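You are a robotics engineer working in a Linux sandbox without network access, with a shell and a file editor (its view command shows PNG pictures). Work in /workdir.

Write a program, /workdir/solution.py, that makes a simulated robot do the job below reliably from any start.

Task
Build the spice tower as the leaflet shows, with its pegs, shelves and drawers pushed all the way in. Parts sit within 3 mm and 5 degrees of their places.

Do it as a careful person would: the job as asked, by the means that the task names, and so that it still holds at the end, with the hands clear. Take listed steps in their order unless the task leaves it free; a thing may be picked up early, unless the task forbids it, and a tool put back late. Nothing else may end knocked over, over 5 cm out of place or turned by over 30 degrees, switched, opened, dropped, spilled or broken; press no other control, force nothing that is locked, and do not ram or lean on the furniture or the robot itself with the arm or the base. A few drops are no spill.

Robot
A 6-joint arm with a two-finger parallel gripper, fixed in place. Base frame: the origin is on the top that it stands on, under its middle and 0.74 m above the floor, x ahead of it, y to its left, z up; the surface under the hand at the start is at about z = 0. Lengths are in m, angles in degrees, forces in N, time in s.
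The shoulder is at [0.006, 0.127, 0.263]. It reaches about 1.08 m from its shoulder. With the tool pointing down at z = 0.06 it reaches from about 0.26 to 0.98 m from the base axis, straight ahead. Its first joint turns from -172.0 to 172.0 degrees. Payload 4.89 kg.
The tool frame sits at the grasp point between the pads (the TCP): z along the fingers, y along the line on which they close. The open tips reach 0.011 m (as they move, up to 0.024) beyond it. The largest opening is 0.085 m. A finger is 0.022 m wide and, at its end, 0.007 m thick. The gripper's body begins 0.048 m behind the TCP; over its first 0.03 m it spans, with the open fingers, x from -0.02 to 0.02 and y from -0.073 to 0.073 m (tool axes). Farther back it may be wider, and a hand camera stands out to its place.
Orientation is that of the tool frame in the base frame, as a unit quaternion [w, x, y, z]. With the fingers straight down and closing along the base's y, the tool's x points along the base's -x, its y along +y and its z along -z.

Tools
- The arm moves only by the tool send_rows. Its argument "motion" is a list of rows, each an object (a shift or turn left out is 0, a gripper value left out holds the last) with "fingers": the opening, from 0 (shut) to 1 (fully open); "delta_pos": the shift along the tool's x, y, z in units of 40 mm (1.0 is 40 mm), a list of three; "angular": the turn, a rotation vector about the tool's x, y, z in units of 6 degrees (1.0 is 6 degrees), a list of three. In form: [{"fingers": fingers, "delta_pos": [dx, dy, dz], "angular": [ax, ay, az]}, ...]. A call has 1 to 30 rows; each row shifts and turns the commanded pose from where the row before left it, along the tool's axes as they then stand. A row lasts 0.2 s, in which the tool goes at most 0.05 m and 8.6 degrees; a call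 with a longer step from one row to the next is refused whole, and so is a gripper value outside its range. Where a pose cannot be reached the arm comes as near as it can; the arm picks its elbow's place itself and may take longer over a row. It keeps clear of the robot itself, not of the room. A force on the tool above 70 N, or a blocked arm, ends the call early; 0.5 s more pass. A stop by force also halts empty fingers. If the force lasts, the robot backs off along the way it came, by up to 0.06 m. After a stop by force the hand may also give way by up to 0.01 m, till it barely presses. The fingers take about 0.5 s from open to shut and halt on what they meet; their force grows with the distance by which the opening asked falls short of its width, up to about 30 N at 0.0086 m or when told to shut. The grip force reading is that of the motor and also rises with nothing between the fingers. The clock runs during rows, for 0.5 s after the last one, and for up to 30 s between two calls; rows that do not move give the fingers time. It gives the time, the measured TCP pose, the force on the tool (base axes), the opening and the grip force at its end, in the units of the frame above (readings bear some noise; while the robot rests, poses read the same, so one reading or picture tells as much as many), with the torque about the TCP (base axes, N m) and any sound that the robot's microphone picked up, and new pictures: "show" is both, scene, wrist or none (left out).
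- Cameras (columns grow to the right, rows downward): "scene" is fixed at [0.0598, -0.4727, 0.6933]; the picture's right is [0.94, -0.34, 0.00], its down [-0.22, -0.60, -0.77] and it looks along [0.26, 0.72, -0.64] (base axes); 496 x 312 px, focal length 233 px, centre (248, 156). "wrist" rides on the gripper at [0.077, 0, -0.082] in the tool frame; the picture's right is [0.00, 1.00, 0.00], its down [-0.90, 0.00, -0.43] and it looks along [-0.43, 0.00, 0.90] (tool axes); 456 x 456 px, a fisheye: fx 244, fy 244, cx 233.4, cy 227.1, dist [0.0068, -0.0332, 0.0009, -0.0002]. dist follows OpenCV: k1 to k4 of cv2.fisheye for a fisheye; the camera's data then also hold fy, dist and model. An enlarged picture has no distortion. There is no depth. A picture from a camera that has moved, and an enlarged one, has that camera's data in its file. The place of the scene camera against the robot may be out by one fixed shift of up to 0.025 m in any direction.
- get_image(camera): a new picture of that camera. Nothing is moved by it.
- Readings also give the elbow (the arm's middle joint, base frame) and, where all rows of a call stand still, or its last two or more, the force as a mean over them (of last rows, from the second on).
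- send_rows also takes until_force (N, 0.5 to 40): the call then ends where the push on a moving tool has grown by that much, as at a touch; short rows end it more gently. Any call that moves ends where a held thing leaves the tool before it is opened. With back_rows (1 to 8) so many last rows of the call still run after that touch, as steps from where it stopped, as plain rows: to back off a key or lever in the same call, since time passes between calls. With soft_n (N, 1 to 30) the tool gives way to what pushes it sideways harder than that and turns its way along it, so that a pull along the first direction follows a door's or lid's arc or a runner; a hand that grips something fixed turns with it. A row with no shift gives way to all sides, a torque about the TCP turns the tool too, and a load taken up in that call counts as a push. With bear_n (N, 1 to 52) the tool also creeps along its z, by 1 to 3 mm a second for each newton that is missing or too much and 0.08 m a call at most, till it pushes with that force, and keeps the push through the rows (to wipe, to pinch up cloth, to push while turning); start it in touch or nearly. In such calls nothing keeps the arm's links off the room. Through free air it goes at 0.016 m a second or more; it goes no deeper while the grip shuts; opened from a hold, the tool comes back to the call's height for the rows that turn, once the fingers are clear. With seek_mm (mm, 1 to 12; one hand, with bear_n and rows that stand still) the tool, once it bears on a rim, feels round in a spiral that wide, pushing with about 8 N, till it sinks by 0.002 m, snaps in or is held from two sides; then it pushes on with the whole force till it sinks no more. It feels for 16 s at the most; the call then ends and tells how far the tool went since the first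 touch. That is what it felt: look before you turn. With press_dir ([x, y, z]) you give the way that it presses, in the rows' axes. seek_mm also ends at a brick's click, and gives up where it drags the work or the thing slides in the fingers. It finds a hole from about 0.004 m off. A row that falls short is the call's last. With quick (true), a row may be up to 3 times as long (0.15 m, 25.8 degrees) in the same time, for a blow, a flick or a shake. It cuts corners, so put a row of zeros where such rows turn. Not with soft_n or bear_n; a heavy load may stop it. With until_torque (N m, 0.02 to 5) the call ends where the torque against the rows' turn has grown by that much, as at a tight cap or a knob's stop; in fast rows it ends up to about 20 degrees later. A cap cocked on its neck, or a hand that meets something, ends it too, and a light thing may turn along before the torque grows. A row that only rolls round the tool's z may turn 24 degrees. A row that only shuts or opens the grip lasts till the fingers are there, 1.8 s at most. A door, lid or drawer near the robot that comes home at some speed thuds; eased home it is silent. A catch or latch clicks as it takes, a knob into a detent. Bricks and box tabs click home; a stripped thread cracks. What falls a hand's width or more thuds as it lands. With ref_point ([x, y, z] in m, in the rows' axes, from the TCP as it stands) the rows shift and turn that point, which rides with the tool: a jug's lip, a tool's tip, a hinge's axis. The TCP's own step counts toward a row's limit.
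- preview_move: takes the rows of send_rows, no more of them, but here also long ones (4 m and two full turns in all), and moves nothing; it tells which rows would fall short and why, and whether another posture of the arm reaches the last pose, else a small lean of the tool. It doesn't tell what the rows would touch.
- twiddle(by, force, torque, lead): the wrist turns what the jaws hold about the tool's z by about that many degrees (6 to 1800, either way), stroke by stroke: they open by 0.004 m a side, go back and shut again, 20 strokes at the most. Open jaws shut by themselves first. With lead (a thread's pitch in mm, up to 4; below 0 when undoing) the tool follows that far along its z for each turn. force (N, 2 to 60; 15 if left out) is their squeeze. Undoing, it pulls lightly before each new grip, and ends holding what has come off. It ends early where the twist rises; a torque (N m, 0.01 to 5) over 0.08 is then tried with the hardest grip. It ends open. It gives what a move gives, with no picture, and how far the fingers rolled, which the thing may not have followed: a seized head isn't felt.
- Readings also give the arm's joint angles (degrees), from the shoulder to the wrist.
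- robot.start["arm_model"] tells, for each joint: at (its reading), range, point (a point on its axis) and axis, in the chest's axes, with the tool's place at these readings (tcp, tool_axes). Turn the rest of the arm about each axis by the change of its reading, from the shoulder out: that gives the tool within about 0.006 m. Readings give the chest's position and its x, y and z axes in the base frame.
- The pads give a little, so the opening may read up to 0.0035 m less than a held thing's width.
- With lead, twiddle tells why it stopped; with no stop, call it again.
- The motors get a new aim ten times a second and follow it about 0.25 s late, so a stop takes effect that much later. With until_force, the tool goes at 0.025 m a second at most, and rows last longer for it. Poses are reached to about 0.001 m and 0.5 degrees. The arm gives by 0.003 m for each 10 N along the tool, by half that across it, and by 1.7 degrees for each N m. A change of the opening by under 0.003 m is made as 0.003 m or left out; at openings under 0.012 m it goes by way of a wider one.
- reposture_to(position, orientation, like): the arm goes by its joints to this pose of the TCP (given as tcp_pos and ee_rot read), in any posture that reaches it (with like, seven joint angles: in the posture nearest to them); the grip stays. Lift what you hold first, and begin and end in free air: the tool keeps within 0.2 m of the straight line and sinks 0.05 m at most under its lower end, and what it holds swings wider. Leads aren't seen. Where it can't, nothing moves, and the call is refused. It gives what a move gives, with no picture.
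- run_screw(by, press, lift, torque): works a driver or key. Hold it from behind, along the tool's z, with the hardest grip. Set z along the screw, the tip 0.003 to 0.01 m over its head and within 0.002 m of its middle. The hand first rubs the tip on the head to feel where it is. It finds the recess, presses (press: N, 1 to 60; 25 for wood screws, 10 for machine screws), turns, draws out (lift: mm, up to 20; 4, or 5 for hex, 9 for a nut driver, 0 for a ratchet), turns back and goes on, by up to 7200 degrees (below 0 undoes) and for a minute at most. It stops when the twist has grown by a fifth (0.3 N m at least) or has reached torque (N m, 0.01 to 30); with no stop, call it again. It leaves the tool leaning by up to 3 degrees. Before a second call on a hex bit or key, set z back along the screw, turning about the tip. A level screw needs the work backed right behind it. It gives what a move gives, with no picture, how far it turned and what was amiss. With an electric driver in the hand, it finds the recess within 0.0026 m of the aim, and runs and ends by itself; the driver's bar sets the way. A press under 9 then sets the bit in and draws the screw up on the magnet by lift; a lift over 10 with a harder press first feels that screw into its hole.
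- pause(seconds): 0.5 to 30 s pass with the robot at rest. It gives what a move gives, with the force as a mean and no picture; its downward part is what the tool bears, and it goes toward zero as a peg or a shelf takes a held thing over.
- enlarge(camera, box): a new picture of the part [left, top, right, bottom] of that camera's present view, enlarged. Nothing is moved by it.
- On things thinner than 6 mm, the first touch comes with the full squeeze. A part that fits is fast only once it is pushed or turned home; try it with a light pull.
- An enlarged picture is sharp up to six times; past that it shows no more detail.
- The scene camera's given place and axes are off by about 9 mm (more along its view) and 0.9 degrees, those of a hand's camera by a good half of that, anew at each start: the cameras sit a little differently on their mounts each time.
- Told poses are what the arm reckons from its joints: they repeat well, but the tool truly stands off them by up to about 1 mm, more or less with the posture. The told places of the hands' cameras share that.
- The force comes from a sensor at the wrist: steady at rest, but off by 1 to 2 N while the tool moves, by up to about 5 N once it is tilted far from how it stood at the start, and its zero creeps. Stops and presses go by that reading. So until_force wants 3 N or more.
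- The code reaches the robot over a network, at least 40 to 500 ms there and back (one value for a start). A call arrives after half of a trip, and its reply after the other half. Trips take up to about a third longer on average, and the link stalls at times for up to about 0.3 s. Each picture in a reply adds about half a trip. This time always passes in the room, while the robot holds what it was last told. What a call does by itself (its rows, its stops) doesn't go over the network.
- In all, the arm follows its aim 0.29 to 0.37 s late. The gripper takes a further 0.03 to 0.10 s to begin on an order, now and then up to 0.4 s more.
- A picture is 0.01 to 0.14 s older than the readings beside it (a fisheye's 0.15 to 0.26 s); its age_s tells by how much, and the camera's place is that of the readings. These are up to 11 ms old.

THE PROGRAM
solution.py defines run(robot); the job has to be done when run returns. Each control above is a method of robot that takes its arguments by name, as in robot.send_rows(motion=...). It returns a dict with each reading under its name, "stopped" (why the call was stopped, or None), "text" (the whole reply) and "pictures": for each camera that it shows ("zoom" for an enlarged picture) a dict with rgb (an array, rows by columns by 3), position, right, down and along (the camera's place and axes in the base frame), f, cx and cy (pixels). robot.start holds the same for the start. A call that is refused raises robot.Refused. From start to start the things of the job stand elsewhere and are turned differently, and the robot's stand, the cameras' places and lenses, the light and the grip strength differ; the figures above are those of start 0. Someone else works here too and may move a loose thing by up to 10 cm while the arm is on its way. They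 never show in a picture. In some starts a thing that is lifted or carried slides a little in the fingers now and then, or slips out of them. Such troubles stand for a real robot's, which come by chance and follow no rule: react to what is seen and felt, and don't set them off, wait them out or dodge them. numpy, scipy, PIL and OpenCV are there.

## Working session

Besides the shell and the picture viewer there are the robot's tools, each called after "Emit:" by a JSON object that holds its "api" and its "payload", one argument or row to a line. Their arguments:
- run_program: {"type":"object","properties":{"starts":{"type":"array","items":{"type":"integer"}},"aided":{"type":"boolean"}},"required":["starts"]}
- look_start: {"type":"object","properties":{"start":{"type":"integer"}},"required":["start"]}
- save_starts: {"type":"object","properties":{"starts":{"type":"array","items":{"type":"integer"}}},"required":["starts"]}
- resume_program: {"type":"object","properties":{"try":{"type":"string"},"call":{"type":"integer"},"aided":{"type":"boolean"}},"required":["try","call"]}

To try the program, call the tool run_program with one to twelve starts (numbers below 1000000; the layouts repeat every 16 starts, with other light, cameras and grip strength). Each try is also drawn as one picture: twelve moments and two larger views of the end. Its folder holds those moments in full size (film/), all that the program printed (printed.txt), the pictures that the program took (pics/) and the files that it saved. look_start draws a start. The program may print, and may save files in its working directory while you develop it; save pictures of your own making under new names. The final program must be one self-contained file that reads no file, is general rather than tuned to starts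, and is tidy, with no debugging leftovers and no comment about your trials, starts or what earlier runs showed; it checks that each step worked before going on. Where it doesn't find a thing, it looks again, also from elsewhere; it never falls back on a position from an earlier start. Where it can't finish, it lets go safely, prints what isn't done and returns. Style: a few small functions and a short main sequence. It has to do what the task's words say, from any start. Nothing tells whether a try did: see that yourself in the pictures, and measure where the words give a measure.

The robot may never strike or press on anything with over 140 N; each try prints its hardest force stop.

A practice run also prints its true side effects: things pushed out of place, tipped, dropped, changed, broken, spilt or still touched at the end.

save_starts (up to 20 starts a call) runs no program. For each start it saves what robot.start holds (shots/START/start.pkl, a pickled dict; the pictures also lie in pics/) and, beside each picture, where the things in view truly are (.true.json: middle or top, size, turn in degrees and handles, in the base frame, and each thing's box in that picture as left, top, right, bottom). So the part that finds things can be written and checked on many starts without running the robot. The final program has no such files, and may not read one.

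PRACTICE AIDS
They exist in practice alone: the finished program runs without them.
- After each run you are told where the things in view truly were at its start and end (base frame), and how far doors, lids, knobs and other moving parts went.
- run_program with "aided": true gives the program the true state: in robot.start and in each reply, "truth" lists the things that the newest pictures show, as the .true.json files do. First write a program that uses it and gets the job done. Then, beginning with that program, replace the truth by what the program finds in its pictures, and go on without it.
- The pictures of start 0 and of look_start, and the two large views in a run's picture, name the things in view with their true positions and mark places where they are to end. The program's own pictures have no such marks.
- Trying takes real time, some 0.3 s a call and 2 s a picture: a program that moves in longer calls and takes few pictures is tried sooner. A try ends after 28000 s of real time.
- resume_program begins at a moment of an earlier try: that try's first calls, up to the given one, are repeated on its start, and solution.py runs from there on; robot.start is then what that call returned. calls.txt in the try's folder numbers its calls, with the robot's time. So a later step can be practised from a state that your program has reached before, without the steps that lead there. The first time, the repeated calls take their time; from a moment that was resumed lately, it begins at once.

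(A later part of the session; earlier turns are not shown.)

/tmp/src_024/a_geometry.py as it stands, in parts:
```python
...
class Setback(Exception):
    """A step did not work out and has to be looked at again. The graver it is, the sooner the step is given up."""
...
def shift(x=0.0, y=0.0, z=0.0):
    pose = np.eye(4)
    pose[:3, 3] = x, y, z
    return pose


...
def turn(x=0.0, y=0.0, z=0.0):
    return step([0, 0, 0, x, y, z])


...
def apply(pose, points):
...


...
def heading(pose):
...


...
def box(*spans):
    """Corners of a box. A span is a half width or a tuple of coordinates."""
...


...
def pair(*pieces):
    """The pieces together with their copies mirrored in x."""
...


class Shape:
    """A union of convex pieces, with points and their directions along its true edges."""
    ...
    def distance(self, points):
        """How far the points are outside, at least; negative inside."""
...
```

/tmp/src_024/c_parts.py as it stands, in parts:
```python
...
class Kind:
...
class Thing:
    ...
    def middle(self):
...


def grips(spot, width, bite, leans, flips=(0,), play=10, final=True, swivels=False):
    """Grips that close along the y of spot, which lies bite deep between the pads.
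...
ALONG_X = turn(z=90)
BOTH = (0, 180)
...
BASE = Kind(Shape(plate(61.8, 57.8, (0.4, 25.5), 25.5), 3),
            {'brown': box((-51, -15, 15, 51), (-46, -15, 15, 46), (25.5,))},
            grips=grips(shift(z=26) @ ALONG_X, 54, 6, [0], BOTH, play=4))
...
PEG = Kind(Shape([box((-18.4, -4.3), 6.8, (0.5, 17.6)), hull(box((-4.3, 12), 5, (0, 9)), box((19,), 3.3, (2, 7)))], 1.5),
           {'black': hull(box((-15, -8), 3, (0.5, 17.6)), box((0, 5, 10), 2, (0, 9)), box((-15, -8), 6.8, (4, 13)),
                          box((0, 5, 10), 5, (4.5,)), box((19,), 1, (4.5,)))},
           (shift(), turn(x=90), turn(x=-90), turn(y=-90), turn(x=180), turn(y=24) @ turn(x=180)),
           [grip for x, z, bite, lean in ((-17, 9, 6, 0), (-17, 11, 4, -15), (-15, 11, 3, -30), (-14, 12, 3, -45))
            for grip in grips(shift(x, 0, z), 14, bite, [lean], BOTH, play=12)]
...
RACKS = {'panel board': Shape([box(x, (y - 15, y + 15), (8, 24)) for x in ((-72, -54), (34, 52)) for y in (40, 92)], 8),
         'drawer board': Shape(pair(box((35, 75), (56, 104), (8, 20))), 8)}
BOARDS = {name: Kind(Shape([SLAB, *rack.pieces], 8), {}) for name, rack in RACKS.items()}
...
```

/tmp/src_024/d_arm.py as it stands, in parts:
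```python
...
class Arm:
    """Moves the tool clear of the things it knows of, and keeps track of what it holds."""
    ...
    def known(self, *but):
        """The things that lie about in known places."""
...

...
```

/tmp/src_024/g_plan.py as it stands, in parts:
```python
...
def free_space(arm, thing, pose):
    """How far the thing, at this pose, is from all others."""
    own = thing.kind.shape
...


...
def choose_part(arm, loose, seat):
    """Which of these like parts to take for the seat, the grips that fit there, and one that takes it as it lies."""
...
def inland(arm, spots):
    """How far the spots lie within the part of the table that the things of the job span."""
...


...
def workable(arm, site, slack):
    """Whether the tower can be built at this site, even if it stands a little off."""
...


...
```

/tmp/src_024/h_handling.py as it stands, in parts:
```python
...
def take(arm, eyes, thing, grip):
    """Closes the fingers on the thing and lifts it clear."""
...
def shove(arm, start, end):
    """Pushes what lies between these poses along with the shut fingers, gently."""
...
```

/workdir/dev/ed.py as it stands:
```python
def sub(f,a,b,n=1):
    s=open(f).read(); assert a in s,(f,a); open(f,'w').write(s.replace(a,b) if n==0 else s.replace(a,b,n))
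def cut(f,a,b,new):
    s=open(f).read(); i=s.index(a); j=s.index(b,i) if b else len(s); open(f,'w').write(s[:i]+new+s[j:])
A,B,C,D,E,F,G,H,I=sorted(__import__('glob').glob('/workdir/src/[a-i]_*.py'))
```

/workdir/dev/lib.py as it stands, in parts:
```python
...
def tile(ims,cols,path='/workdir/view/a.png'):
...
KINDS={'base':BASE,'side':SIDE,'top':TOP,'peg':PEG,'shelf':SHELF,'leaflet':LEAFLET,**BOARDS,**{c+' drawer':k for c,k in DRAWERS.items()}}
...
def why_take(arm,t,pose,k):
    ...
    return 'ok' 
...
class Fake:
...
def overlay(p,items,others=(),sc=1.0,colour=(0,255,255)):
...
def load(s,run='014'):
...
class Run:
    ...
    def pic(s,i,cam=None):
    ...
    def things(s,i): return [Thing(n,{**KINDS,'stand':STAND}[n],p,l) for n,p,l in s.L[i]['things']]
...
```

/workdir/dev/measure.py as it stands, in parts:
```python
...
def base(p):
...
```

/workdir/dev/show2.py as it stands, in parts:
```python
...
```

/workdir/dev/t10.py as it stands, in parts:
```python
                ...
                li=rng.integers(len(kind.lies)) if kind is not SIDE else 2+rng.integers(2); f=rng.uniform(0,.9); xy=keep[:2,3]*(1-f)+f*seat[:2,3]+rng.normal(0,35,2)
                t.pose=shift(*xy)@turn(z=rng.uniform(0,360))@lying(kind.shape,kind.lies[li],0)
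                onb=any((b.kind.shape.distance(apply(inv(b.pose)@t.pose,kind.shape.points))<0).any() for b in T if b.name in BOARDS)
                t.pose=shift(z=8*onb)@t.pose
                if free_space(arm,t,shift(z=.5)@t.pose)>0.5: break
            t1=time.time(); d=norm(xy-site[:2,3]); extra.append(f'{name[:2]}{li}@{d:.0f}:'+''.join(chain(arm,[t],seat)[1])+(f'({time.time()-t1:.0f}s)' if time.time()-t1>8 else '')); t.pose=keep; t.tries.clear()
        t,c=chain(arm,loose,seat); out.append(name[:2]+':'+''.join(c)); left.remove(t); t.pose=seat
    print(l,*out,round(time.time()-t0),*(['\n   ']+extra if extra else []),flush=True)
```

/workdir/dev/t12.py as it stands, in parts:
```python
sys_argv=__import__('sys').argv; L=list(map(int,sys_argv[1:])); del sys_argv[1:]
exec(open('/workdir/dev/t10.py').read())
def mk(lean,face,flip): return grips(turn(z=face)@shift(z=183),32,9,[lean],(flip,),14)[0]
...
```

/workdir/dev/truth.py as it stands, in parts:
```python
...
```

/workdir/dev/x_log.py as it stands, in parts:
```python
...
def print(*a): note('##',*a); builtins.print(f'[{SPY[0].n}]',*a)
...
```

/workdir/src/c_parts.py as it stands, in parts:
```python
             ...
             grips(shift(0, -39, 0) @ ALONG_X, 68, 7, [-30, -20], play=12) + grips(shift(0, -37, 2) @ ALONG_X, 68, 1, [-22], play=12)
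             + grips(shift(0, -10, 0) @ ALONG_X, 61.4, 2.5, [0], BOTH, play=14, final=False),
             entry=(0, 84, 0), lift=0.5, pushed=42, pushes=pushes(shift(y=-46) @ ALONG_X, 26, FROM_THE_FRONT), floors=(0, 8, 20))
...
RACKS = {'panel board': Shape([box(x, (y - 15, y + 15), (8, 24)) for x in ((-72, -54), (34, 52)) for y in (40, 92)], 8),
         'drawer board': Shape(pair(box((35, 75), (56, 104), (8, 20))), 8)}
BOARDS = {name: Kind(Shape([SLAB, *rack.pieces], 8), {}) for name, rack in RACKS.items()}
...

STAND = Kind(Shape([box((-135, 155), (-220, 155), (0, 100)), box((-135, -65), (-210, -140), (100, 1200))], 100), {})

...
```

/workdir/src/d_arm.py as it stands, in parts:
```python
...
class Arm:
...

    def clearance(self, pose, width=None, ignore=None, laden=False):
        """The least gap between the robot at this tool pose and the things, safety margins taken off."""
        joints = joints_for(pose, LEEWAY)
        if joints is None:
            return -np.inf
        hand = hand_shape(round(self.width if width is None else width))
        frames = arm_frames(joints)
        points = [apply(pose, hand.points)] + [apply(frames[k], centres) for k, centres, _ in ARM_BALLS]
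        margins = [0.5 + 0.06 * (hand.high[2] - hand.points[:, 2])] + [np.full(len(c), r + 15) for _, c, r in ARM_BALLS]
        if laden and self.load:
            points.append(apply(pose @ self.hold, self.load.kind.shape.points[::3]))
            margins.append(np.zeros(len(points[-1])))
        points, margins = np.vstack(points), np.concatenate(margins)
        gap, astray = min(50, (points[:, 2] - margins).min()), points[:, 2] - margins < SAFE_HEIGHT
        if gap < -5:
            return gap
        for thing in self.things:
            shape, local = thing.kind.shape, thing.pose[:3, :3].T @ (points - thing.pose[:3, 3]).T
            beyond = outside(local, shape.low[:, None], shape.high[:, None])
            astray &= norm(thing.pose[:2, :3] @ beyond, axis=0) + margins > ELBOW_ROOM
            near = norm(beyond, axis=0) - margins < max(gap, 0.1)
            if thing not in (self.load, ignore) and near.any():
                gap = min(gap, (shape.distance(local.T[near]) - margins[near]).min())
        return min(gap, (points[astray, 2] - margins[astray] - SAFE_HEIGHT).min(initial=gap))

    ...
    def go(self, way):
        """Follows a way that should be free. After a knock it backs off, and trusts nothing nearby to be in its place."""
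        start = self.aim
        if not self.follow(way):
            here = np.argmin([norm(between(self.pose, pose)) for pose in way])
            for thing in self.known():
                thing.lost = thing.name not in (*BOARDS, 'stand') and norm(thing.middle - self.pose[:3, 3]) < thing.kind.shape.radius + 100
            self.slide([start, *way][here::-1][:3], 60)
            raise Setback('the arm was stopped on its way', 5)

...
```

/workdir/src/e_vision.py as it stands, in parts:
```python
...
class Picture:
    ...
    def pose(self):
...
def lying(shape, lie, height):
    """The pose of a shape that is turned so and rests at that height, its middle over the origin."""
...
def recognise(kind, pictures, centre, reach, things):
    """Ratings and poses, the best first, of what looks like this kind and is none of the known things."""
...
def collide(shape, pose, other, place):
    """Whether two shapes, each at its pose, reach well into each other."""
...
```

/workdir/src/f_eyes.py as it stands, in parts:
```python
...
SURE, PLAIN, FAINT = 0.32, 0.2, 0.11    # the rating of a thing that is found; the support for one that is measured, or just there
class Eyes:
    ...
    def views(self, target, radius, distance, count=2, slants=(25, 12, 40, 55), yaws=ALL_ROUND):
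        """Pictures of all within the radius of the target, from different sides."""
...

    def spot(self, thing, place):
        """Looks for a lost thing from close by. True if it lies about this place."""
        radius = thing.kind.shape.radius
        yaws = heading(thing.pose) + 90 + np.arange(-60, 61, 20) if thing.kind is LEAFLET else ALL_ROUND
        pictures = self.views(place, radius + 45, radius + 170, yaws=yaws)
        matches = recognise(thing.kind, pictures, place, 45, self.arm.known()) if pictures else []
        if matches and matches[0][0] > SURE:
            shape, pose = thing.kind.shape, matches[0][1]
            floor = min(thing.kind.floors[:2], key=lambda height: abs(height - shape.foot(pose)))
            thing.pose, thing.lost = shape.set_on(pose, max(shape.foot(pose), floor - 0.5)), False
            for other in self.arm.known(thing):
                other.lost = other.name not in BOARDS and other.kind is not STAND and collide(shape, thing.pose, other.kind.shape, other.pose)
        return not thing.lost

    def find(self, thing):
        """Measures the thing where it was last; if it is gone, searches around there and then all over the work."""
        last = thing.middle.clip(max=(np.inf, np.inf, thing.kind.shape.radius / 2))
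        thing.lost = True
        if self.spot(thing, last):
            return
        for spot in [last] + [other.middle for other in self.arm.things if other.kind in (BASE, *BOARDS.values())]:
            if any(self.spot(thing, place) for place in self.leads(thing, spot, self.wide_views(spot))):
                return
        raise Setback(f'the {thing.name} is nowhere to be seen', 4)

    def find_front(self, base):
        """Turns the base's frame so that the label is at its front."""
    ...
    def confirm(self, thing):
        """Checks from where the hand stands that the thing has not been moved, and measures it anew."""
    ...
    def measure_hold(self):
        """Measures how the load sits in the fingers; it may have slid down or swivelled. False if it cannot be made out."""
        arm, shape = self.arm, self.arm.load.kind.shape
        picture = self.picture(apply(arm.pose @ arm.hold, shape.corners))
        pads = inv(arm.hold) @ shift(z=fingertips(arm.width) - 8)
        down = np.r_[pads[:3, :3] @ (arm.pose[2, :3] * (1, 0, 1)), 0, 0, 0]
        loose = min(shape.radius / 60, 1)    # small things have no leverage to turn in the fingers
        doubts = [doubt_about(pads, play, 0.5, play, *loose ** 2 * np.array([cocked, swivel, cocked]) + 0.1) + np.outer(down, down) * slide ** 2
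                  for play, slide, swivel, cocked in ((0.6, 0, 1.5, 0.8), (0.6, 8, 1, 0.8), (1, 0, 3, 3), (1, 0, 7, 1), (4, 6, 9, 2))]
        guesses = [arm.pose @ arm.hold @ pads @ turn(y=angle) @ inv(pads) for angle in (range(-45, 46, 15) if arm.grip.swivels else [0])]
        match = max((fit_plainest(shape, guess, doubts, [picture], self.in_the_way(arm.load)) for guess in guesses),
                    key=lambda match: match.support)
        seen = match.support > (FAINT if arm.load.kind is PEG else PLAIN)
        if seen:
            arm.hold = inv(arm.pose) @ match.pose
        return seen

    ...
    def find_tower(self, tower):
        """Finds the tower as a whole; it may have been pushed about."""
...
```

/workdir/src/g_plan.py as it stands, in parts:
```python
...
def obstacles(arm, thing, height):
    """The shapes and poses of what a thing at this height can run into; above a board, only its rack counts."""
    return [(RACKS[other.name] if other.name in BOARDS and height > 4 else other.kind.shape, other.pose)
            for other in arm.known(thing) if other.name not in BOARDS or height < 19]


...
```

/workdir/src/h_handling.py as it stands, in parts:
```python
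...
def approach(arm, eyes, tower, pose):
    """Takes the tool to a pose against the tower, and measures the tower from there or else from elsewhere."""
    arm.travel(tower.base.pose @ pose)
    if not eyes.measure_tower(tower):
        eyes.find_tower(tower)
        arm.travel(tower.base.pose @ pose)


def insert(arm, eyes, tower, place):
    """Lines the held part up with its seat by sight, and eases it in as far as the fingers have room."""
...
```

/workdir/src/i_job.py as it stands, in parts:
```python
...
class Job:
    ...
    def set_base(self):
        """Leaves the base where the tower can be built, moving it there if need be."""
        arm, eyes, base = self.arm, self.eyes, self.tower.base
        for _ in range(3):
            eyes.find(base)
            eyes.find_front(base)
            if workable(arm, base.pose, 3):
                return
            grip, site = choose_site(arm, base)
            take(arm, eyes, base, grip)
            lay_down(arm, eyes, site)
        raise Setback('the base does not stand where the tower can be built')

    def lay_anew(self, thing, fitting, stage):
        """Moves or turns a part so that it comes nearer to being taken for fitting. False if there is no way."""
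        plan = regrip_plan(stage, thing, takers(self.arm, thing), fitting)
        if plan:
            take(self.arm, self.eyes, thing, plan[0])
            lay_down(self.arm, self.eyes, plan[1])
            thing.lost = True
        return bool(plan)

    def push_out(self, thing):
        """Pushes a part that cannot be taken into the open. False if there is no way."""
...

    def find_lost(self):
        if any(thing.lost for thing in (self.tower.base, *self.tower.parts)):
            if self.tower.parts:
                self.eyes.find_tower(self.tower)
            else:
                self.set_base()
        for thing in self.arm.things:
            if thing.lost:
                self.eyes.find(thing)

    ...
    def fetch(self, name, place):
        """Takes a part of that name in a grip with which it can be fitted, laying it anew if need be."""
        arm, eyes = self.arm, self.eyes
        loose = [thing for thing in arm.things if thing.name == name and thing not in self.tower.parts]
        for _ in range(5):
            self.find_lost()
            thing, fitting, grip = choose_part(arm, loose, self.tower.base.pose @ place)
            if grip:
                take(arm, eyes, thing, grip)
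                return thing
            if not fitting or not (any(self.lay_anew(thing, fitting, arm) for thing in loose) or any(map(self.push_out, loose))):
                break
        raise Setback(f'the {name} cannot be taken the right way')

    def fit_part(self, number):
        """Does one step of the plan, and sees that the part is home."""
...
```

View /workdir/view/a.png

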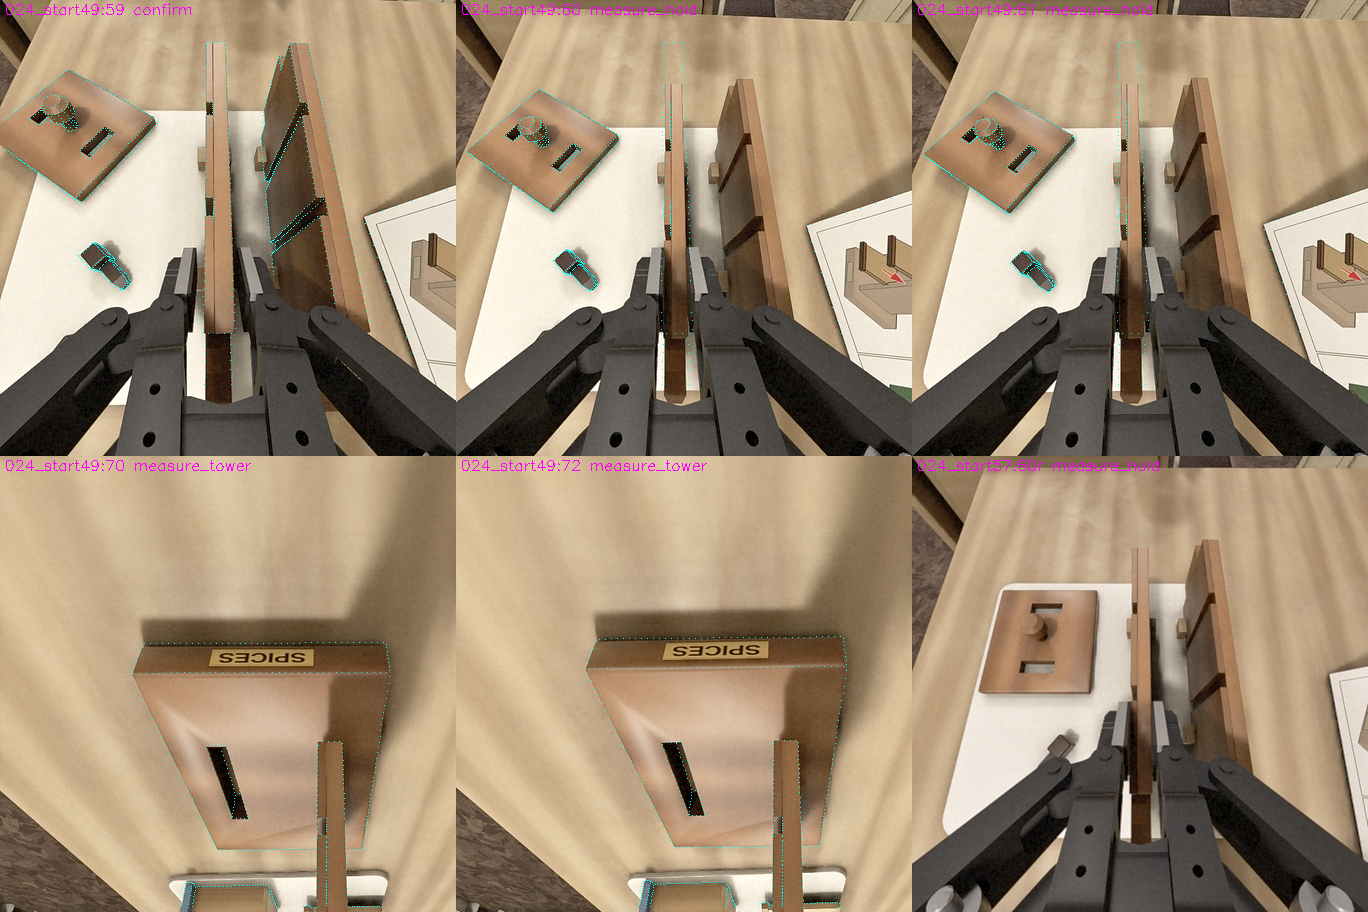

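```bash
cd /workdir && grep -H " tower \[" runs/024_*/log.txt | python3 -c "
import sys,re
for l in sys.stdin:
    v=[float(x) for x in re.search(r'tower \[(.*?)\]',l)[1].split(',')]
    if max(v)<28: print(l.split('/')[1][4:],re.search(r' p\d+',l)[0],v,re.search(r'err\[.*?\]',l)[0])
"; python3 dev/holds.py peg measure_hold 2>&1 | tail -1; grep -H " hold \[" runs/024_*/log.txt | python3 -c "
import sys,re
for l in sys.stdin:
    v=[float(x) for x in re.search(r'hold \[(.*?)\]',l)[1].split(',')]
    if max(v)<17: print(l.split('/')[1][4:],re.search(r' p\d+',l)[0],max(v),re.search(r'err\[.*?\]',l)[0])
"
```

```text
start48  p137 [25.14, 24.14] err[-0.3 -2.6 -0.7]
start49  p152 [24.09, 23.09] err[ 0.2  0.6 -0.3]
start50  p122 [22.08, 22.08] err[ 1.   1.1 -1.5]
start51  p57 [0.52, 7.5600000000000005] err[-5.8 77.2 -0.1]
start51  p113 [6.1, 9.1] err[-0.4  0.8 -0.8]
start52  p58 [22.25, 25.25] err[ 0.1  0.7 -0.3]
start52  p112 [25.14, 21.14] err[ 0.1 -1.4 -0.3]
start55  p113 [18.1, 21.1] err[ 0.4 -0.4 -0.2]
start55  p139 [25.07, 25.07] err[-0.6 -0.2 -0.3]
start57  p117 [27.09, 27.09] err[-0.4 -0.3 -0.8]
start60  p106 [20.1, 20.1] err[ 0.1  0.1 -0.4]
start61  p71 [26.39, 26.4] err[-0.4 -0.2 -0.5]
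start61  p107 [23.1, 25.1] err[ 1.   0.4 -0.4]
IndexError: index -1 is out of bounds for axis 0 with size 0
start48  p54 9.73 err[-0.6 -0.5 -0.6]
start48  p55 14.73 err[-0.8 -1.1 -0.9]
start48  p60 13.74 err[-0.9 -0.4 -1.3]
start48  p61 11.73 err[-0.6  0.5 -1.4]
start50  p105 12.24 err[ 0.1 -0.3 -0.7]
start50  p113 15.24 err[-0.3 -0.3 -0.3]
start51  p40 12.62 err[-0.4  0.7  0.2]
start51  p41 10.62 err[-0.7  0.2 -0.8]
start57  p60 14.27 err[-0.2 -8.7 25.2]
start57  p61 15.25 err[-0.2 -8.6 25.2]
start62  p108 -0.76 err[   5.8 -132.9    1.4]
```

```bash
cd /workdir && python3 dev/show2.py 024_start50:105 024_start48:54 024_start51:41 024_start51:113 024_start55:113 024_start52:58
```

```text
(no output)
```

View /workdir/view/a.png

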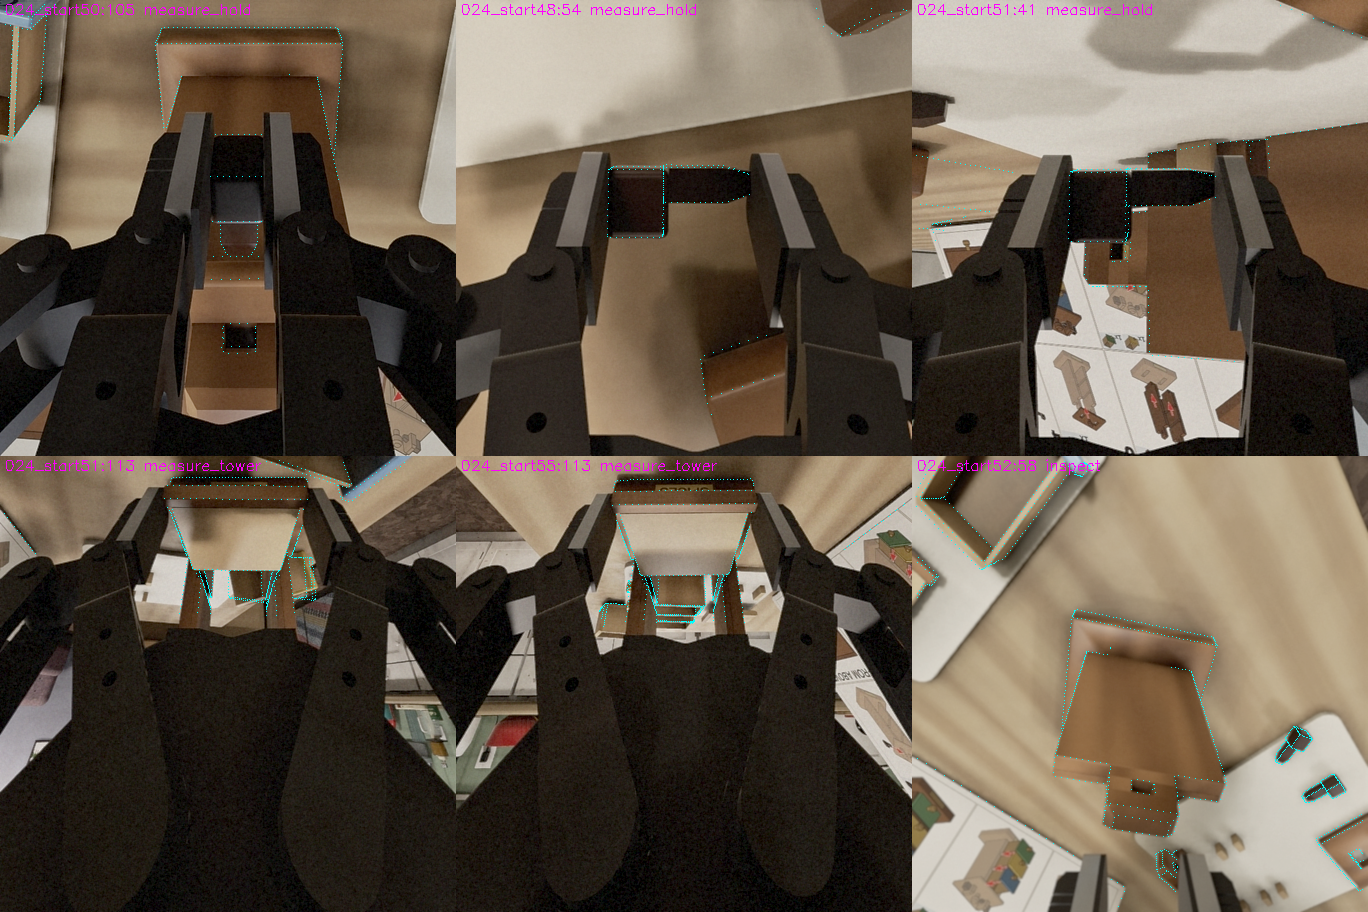

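```bash
cd /workdir && grep -h "spot peg\|Setback\|take peg" runs/024_start62/log.txt | sed 's/  */ /g' | cut -c1-120; cat > /tmp/t.py <<'E'
exec(open('/workdir/dev/lib.py').read())
R=Run('024_start49'); ims=[]
bars=Shape(pair(box((35,75),(56,64),(8,20)),box((35,75),(96,104),(8,20))),2)
for i in (159,199,200):
    p=R.pic(i); b=[t for t in R.things(i) if t.name=='drawer board'][0]; ims.append(overlay(p,[(bars,b.pose)]))
tile(ims,3)
E
python3 /tmp/t.py
```

```text
[64 p27 t164] spot peg True [0.6] [ 237. -564. 16.] err[-0.9 -0.1 -0.7] tilt 0.1/0
[68 p29 t182] spot peg True [0.55] [ 294. -567. 14.] err[-0.7 -0.3 -0.7] tilt 0.1/0
[113 p48 t297] ## Setback: the base slipped out of the fingers.
[147 p60 t368] take peg 174
[168 p66 t413] spot peg True [0.58] [ 235. -505. 11.] err[-0.6 -0.7 -0.7] tilt 0.1/0
[253 p93 t570] take peg 0
[290 p103 t633] take peg 0
[303 p108 t656] ## Setback: the peg does not sit right in the fingers.
[304 p108 t659] ## Setback: the peg slipped out of the fingers.
[308 p110 t664] spot peg True [0.47] [ 423. -586. 9.] err[-0.8 0.1 -0.6] tilt 89.9/90
[308 p110 t664] take peg 25
[316 p112 t685] ## Setback: the peg slipped out of the fingers.
[320 p114 t691] spot peg True [0.48] [ 384. -587. 7.] err[-0.9 -0.3 -0.7] tilt 0.1/0
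[331 p116 t724] spot peg True [0.34] [ 384. -567. 8.] err[ 1.5 -0.1 -1.8] tilt 80.4/0
[342 p118 t757] spot peg True [0.46] [ 439. -575. 7.] err[ 0.2 -0.3 -0.1] tilt 1.2/0
[354 p120 t802] spot peg True [0.42] [ 485. -562. 9.] err[-0. -1.1 0.5] tilt 5.7/0
[354 p120 t802] take peg 83
[364 p122 t833] ## Setback: the peg is not where it was.
[368 p124 t838] spot peg True [0.54] [ 428. -586. 9.] err[-0.4 -0.6 -0.6] tilt 0.1/0
[381 p126 t885] spot peg True [0.56] [ 429. -585. 8.] err[-0.5 -0.2 -0.6] tilt 0.2/0
[393 p128 t925] spot peg True [0.41] [ 380. -570. 8.] err[-1. -1.4 -0.3] tilt 0.1/0
[393 p128 t925] take peg 85
[415 p134 t973] spot peg True [0.53] [ 235. -555. 11.] err[-0.4 0.3 -0.6] tilt 0.2/0
[415 p134 t973] take peg 0
[669 p199 t1443] ## Setback: the blue drawer did not come up as it should.
```

View /workdir/view/a.png

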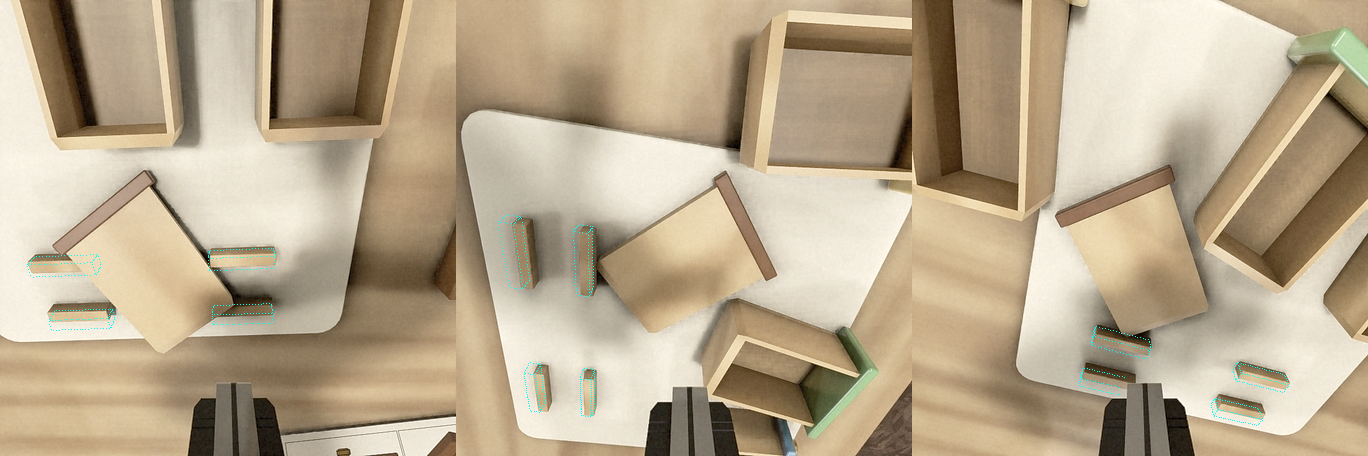

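```bash
cd /workdir && python3 - <<'E'
exec(open('dev/ed.py').read())
sub(C,"Shape(pair(box((35, 75), (56, 104), (8, 20))), 8)","Shape(pair(box((35, 75), (54, 63), (8, 20)), box((35, 75), (90, 100), (8, 20))), 8)")
sub(C,"""             + grips(shift(0, -10, 0) @ ALONG_X, 61.4, 2.5, [0], BOTH, play=14, final=False),""",
"""             + [grip for bite in (2.5, -0.5) for y, width in ((-10, 61.4), (12, 61.4), (-36, 68), (32, 61.4))
                for grip in grips(shift(0, y, 0) @ ALONG_X, width, bite, (0, 20, -20, 40, -40), BOTH, play=10, final=False)],""")
sub(C,"""STAND = Kind(""","""FORECOURT = Shape([box(60, (-215, -58), (0, 70))], 10)    # the room before the base through which the lowest drawer goes in

STAND = Kind(""")
sub(G,'''    """The shapes and poses of what a thing at this height can run into; above a board, only its rack counts."""
    return [(RACKS[other.name] if other.name in BOARDS and height > 4 else other.kind.shape, other.pose)
            for other in arm.known(thing) if other.name not in BOARDS or height < 19]
''','''    """The shapes and poses of what a thing at this height has to keep off; above a board, only its rack counts."""
    return [(RACKS[other.name] if other.name in BOARDS and height > 4 else other.kind.shape, other.pose)
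            for other in arm.known(thing) if other.name not in BOARDS or height < 19] \\
        + [(FORECOURT, other.pose) for other in arm.things if other.kind is BASE and thing.name.endswith('drawer')]
''')
sub(D,'''            for thing in self.known():
                thing.lost = thing.name not in (*BOARDS, 'stand') and norm(thing.middle - self.pose[:3, 3]) < thing.kind.shape.radius + 100
''','''            self.mistrust(self.pose[:3, 3], 150)
''')
sub(D,'''    def clearance(self''','''    def mistrust(self, point, reach):
        """Takes note that the loose things within reach of the point may have been moved."""
        for thing in self.known():
            near = thing.kind.shape.distance(apply(inv(thing.pose), [point]))[0] < reach
            thing.lost = near and thing.name not in (*BOARDS, 'stand')

    def clearance(self''')
sub(F,"(FAINT if arm.load.kind is PEG else PLAIN)","(0.07 if arm.load.kind is PEG else PLAIN)")
sub(F,"""    def spot(self, thing, place):
        \"\"\"Looks for a lost thing from close by. True if it lies about this place.\"\"\"""","""    def spot(self, thing, place, reach=45):
        \"\"\"Looks for a lost thing from close by. True if it lies within reach of this place.\"\"\"""")
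sub(F,"pictures = self.views(place, radius + 45, radius + 170, yaws=yaws)\n        matches = recognise(thing.kind, pictures, place, 45,","pictures = self.views(place, radius + reach, radius + 170, yaws=yaws)\n        matches = recognise(thing.kind, pictures, place, reach,")
sub(F,"if self.spot(thing, last):","if self.spot(thing, last, 65):")
sub(H,"""        eyes.find_tower(tower)
        arm.travel""","""        eyes.find_tower(tower)
        if not tower.parts and not workable(arm, tower.base.pose, 2):
            tower.base.lost = True
            raise Setback('the base has been moved')
        arm.travel""")
sub(I,"""            eyes.find_front(base)
            if workable(arm, base.pose, 3):
""","""            eyes.find_front(base)
            eyes.confirm(base)
            if workable(arm, base.pose, 3):
""")
sub(I,"""        if plan:
            shove(self.arm, *plan)
""","""        if plan:
            shove(self.arm, *plan)
            self.arm.mistrust(thing.middle + (plan[1] - plan[0])[:3, 3], thing.kind.shape.radius)
""")
cut(I,"            thing, fitting, grip = choose_part(arm, loose, self.tower.base.pose @ place)","        raise Setback(f'the {name} cannot be taken","""            thing, fitting, grip = choose_part(arm, loose, self.tower.base.pose @ place)
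            if grip:
                take(arm, eyes, thing, grip)
                return thing
            if not fitting:
                self.clear_forecourt(thing)
            elif not any(self.lay_anew(thing, fitting, arm) for thing in loose) and not any(map(self.push_out, loose)):
                break
""")
sub(I,"    def find_lost(self):","""    def clear_forecourt(self, but):
        \"\"\"Lays the loose drawers elsewhere that are in the way in front of the tower.\"\"\"
        for thing in self.arm.known(but, *self.tower.parts):
            if thing.name.endswith('drawer') and collide(FORECOURT, self.tower.base.pose, thing.kind.shape, thing.pose):
                _ = self.lay_anew(thing, thing.kind.grips, self.arm) or self.push_out(thing)

    def find_lost(self):""")
sub('dev/t10.py',"""                t.pose=shift(*xy)@turn(z=rng.uniform(0,360))@lying(kind.shape,kind.lies[li],0)
""","""                t.pose=shift(*xy)@turn(z=rng.uniform(0,360))@lying(kind.shape,kind.lies[li],0)
                if os.environ.get('MOVE'):
                    li=0; t.pose=keep; xy=t.middle[:2]+turn(z=rng.uniform(0,360))[:2,0]*rng.uniform(30,100)
                    if inland(arm,xy)<-45: continue
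                    t.pose=shift(*xy)@turn(z=heading(keep))@lying(kind.shape,kind.lies[0],0)
""")
sub('dev/t10.py',"if free_space(arm,t,shift(z=.5)@t.pose)>0.5: break","if free_space(arm,replace(t,name='x') if 0 else t,shift(z=.5)@t.pose)>0.5: break")
E
time (python3 dev/t10.py 4 6 0 1 2 3 4 5 6 7 > /tmp/o1 & python3 dev/t10.py 4 6 8 9 10 11 12 13 14 15 > /tmp/o2; wait); cat /tmp/o1 /tmp/o2
```

```text
0 e-pe41 e-pe30 si:G0 si:G6 to:G0 pe:G0 pe:G0 sh:G1 sh:G1 gr:r2G0 ye:G1 bl:G1 73 
    sh0@126:SNONE(10s) sh0@139:SSSSSSSNONE(21s) sh0@121:SSSSSSSNONE(23s) sh0@126:G2
1 e-pe0 si:G17 si:G8 to:G6 pe:G0 pe:G0 sh:G1 sh:G1 gr:G1 ye:G1 bl:G1 32 
    sh0@116:SG1 sh0@129:SG2 sh0@120:Sr3G1 sh0@107:SNONE(11s)
2 e-pe82 si:G0 si:G2 to:G0 pe:G0 pe:G0 sh:G1 sh:G1 gr:r2G0 ye:r26G0 bl:G1 69 
    sh0@102:SSNONE(9s) sh0@154:SSSSSSSNONE(32s) sh0@132:SG2 sh0@133:SNONE(9s)
3 e-pe41 e-ye16 si:G0 si:G2 to:G0 pe:G0 pe:G0 sh:G1 sh:G1 gr:r2G0 ye:G1 bl:G1 30 
    sh0@120:Sr4G2 sh0@129:SG2 sh0@121:Sr23G2 sh0@154:r3G2
4 e-pe31 si:G0 si:G2 to:G0 pe:G0 pe:G0 sh:G1 sh:G1 gr:r2G0 ye:r8G0 bl:G1 26 
    sh0@105:Sr4G2 sh0@121:r34G2 sh0@129:G2 sh0@109:SG2
5 si:G0 si:G2 to:G0 pe:G0 pe:G1 sh:G1 sh:G0 gr:G1 ye:r2G0 bl:G1 30 
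    sh0@402:r4G1 sh0@124:Sr3G2(8s) sh0@132:r13G2 sh0@145:Sr3G2
6 e-pe32 si:G0 si:G2 to:G0 pe:G0 pe:G0 sh:G1 sh:G1 gr:r2G0 ye:G0 bl:r2G1 44 
    sh0@114:SSSr3G1(15s) sh0@119:SG2 sh0@180:SSr4G2 sh0@134:SNONE(8s)
7 e-pe32 si:G0 si:G6 to:G0 pe:G0 pe:G0 sh:G1 sh:G1 gr:r2G0 ye:r14G0 bl:G1 57 
    sh0@113:SNONE sh0@131:SNONE(10s) sh0@136:SSSSSSSNONE(10s) sh0@125:SSSNONE(15s)
8 e-pe104 e-pe41 si:G0 si:G6 to:G0 pe:G0 pe:G0 sh:G1 sh:G1 gr:G1 ye:r2G0 bl:G1 37 
    sh0@164:r3G1 sh0@138:r14G2 sh0@143:r13G2 sh0@139:Sr3G1
9 e-pe104 e-pe41 si:G2 si:G8 to:G0 pe:G0 pe:G0 sh:G1 sh:G1 gr:G1 ye:r2G0 bl:G1 43 
    sh0@323:r63G2 sh0@141:r14G2 sh0@139:r3G2 sh0@139:SSSSr3G2
10 e-pe0 si:G0 si:G6 to:G0 pe:G0 pe:G0 sh:G1 sh:G1 gr:G1 ye:G0 bl:G1 17 
    sh0@169:G2 sh0@134:SG2 sh0@131:G2 sh0@207:G2
11 si:G0 si:G2 to:r15G6 pe:G0 pe:G0 sh:G2 sh:G0 gr:G1 ye:r2G1 bl:G1 27 
    sh0@152:G2 sh0@129:Sr3G1 sh0@399:r33G2 sh0@119:SNONE(11s)
12 si:G0 si:G2 to:G10 pe:G0 pe:G0 sh:G2 sh:G1 gr:G1 ye:G0 bl:G0 20 
    sh0@114:NONE sh0@128:r33G2 sh0@391:r3G2 sh0@416:G2
13 si:G0 si:G6 to:G0 pe:G0 pe:G0 sh:G2 sh:G1 gr:G1 ye:r2G0 bl:G1 18 
    sh0@149:r3G1 sh0@115:G2 sh0@150:r3G2 sh0@156:r23G2
14 e-pe174 si:G0 si:G6 to:G0 pe:G0 pe:G0 sh:G2 sh:G1 gr:r2G0 ye:r2G0 bl:G1 24 
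    sh0@178:r3G2 sh0@404:r13G2 sh0@123:r13G2 sh0@129:G2
15 e-pe30 si:G0 si:G0 to:G0 pe:G0 pe:G0 sh:G1 sh:G1 gr:r2G0 ye:r6G0 bl:r2G1 39 
    sh0@112:SNONE sh0@118:G2 sh0@117:Sr44G2 sh0@104:SNONE(9s)
real	6m2.387s
user	9m42.406s
sys	0m0.310s
```

```bash
cd /workdir && cat >> dev/lib.py <<'E'
def plan_view(things,centre,marks=(),half=330,px=450):
    im=np.full((px,px,3),255,np.uint8); f=lambda p:np.int32((np.asarray(p)[...,:2]-centre[:2])*(1,-1)*px/2/half+px/2)
    for t in sorted(things,key=lambda t:t.middle[2]):
        for pc in t.kind.shape.pieces:
            q=apply(t.pose,pc); c=int(220-min(q[:,2].max(),230)*.8); h=cv2.convexHull(f(q)); cv2.fillConvexPoly(im,h,(c,c,min(255,c+30))); cv2.polylines(im,[h],True,(0,0,0),1)
    for shape,pose,col in marks:
        for pc in shape.pieces: cv2.polylines(im,[cv2.convexHull(f(apply(pose,pc)))],True,col,1)
    return im
E
python3 - <<'E'
exec(open('dev/ed.py').read())
sub('dev/t10.py',"t1=time.time(); d=norm","p0=t.pose; t1=time.time(); d=norm")
sub('dev/t10.py',"; t.pose=keep; t.tries.clear()","""
            if 'NONE' in extra[-1]: cv2.imwrite(f'/tmp/fail_{l}_{n}_{k}.png',plan_view(T,site[:3,3],[(kind.shape,p0,(0,0,255)),(kind.shape,t.pose,(0,200,0)),(FORECOURT,site,(255,0,255))])); pickle.dump([(u.name,p0 if u is t else u.pose,u is t) for u in T],open(f'/tmp/fail_{l}_{n}_{k}.pkl','wb'))
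            t.pose=keep; t.tries.clear()""")
E
rm -f /tmp/fail_*; (python3 dev/t10.py 4 6 0 2 > /tmp/o1 & python3 dev/t10.py 4 6 7 12 15 > /tmp/o2; wait); python3 -c "
exec(open('dev/lib.py').read())
F=sorted(glob.glob('/tmp/fail_*.png')); print(F); tile([cv2.imread(f)[...,::-1] for f in F[:12]],4)"
```

```text
['/tmp/fail_0_6_0.png', '/tmp/fail_0_6_1.png', '/tmp/fail_0_6_2.png', '/tmp/fail_12_6_0.png', '/tmp/fail_15_6_0.png', '/tmp/fail_15_6_2.png', '/tmp/fail_15_6_3.png', '/tmp/fail_2_6_1.png', '/tmp/fail_2_6_3.png', '/tmp/fail_7_6_1.png', '/tmp/fail_7_6_2.png', '/tmp/fail_7_6_3.png']
```

View /workdir/view/a.png

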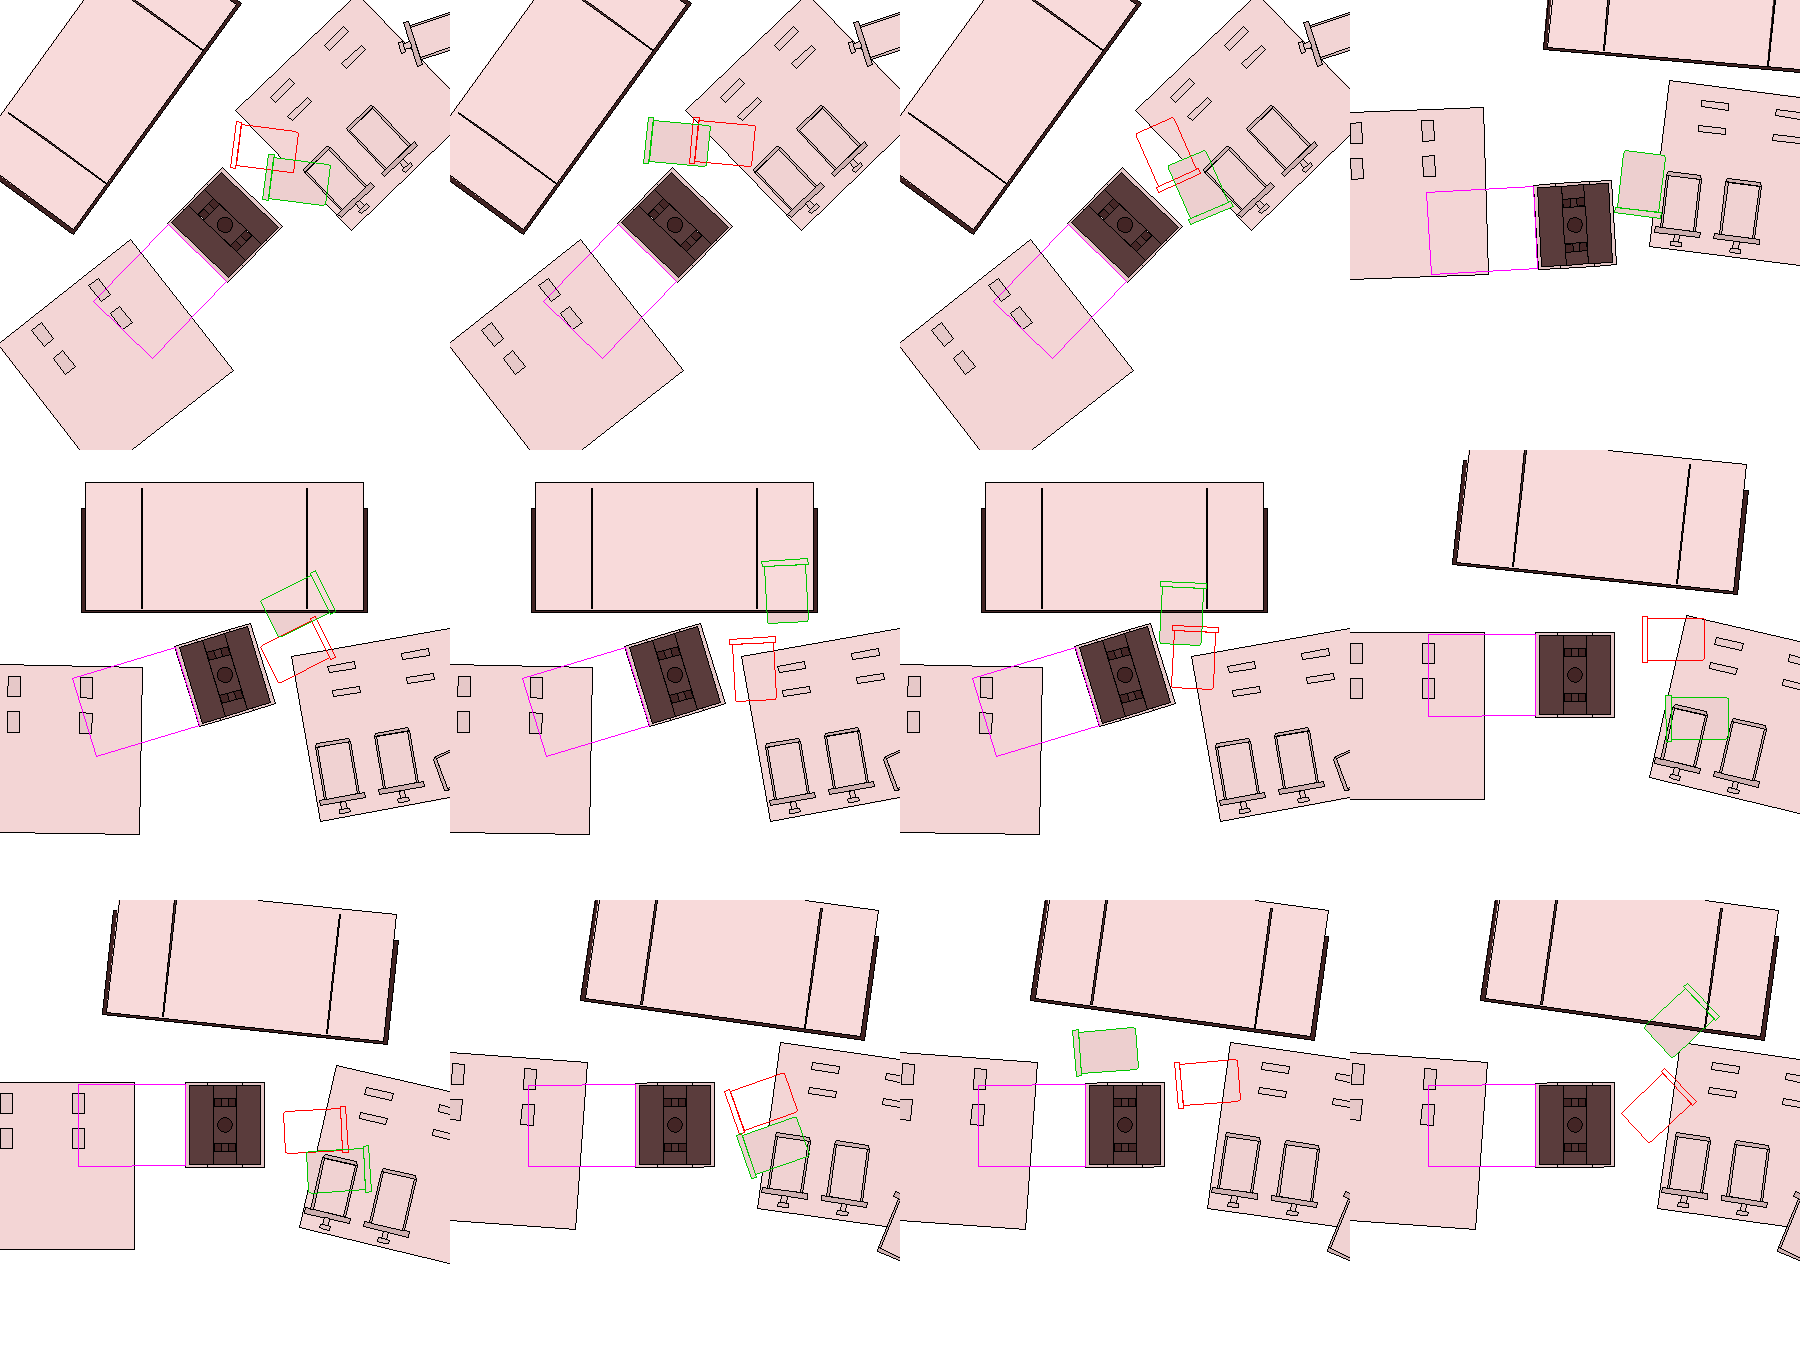

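```bash
cd /workdir && cat > /tmp/t.py <<'E'
exec(open('/workdir/dev/lib.py').read())
from collections import Counter
import re
for f in sorted(glob.glob('/tmp/fail_*.pkl')):
    arm=Arm(Fake(0)); D=pickle.load(open(f,'rb')); T=[Thing(n,KINDS[n],p) for n,p,_ in D]; arm.things+=T; t=[u for u,d in zip(T,D) if d[2]][0]
    W=[why_take(arm,t,t.pose,g) for g in t.kind.grips]
    sc=lambda w:0 if w=='ok' else min([int(x) for x in re.findall(r'-?\d+',w[2:])] if 'ik' not in w else [-99])
    o=sorted(range(len(W)),key=lambda k:-sc(W[k]))[:4]
    print(f[10:-4],[(k,W[k]) for k in o])
E
python3 /tmp/t.py
```

```text
0_6_0 [(0, '0:table-0'), (45, '0:drawer board-0'), (55, '0:drawer board-0'), (65, '2:base-1')]
0_6_1 [(0, '0:table-0'), (45, '0:drawer board-0'), (65, 'ok'), (5, '0:drawer board-3')]
0_6_2 [(0, '0:table-0'), (49, '0:peg-5,top-10,drawer board-3,leaflet-8'), (50, '0:peg-5,top-10,drawer board-3,leaflet-8'), (71, '0:base-5,shelf-8,side-11,peg-11,top-6,blue drawer-5,drawer board-3')]
12_6_0 [(0, '0:table-0'), (75, '0:blue drawer-1,drawer board-0'), (76, '0:blue drawer-1,drawer board-0'), (35, '0:blue drawer-1,drawer board-3')]
15_6_0 [(0, '0:table-0'), (62, '0:drawer board-3'), (22, '0:drawer board-4'), (61, '0:drawer board-3,leaflet-4')]
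15_6_2 [(0, '0:table-0'), (59, '0:drawer board-3'), (19, '0:drawer board-4'), (35, '0:drawer board-4')]
15_6_3 [(0, '0:table-0'), (64, '0:side-7,peg-4'), (59, '0:base-6,shelf-6,side-8,drawer board-3'), (60, '0:base-6,shelf-6,side-8,drawer board-3')]
2_6_1 [(0, '0:table-0'), (5, 'ok'), (6, 'ok'), (9, 'ok')]
2_6_3 [(0, '0:table-0'), (1, '0:blue drawer-5,drawer board-4'), (2, '0:blue drawer-5'), (7, '0:blue drawer-5,drawer board-3')]
7_6_1 [(0, '0:table-0'), (75, '0:drawer board-0'), (76, '0:drawer board-0'), (55, '0:side-0,blue drawer-1,drawer board-0')]
7_6_2 [(0, '0:table-0'), (9, 'ok'), (29, 'ok'), (49, 'ok')]
7_6_3 [(0, '0:table-0'), (2, '0:side-7,peg-1,top-1'), (51, '0:top-9,drawer board-3,leaflet-9'), (52, '0:top-9,drawer board-3,leaflet-8')]
```

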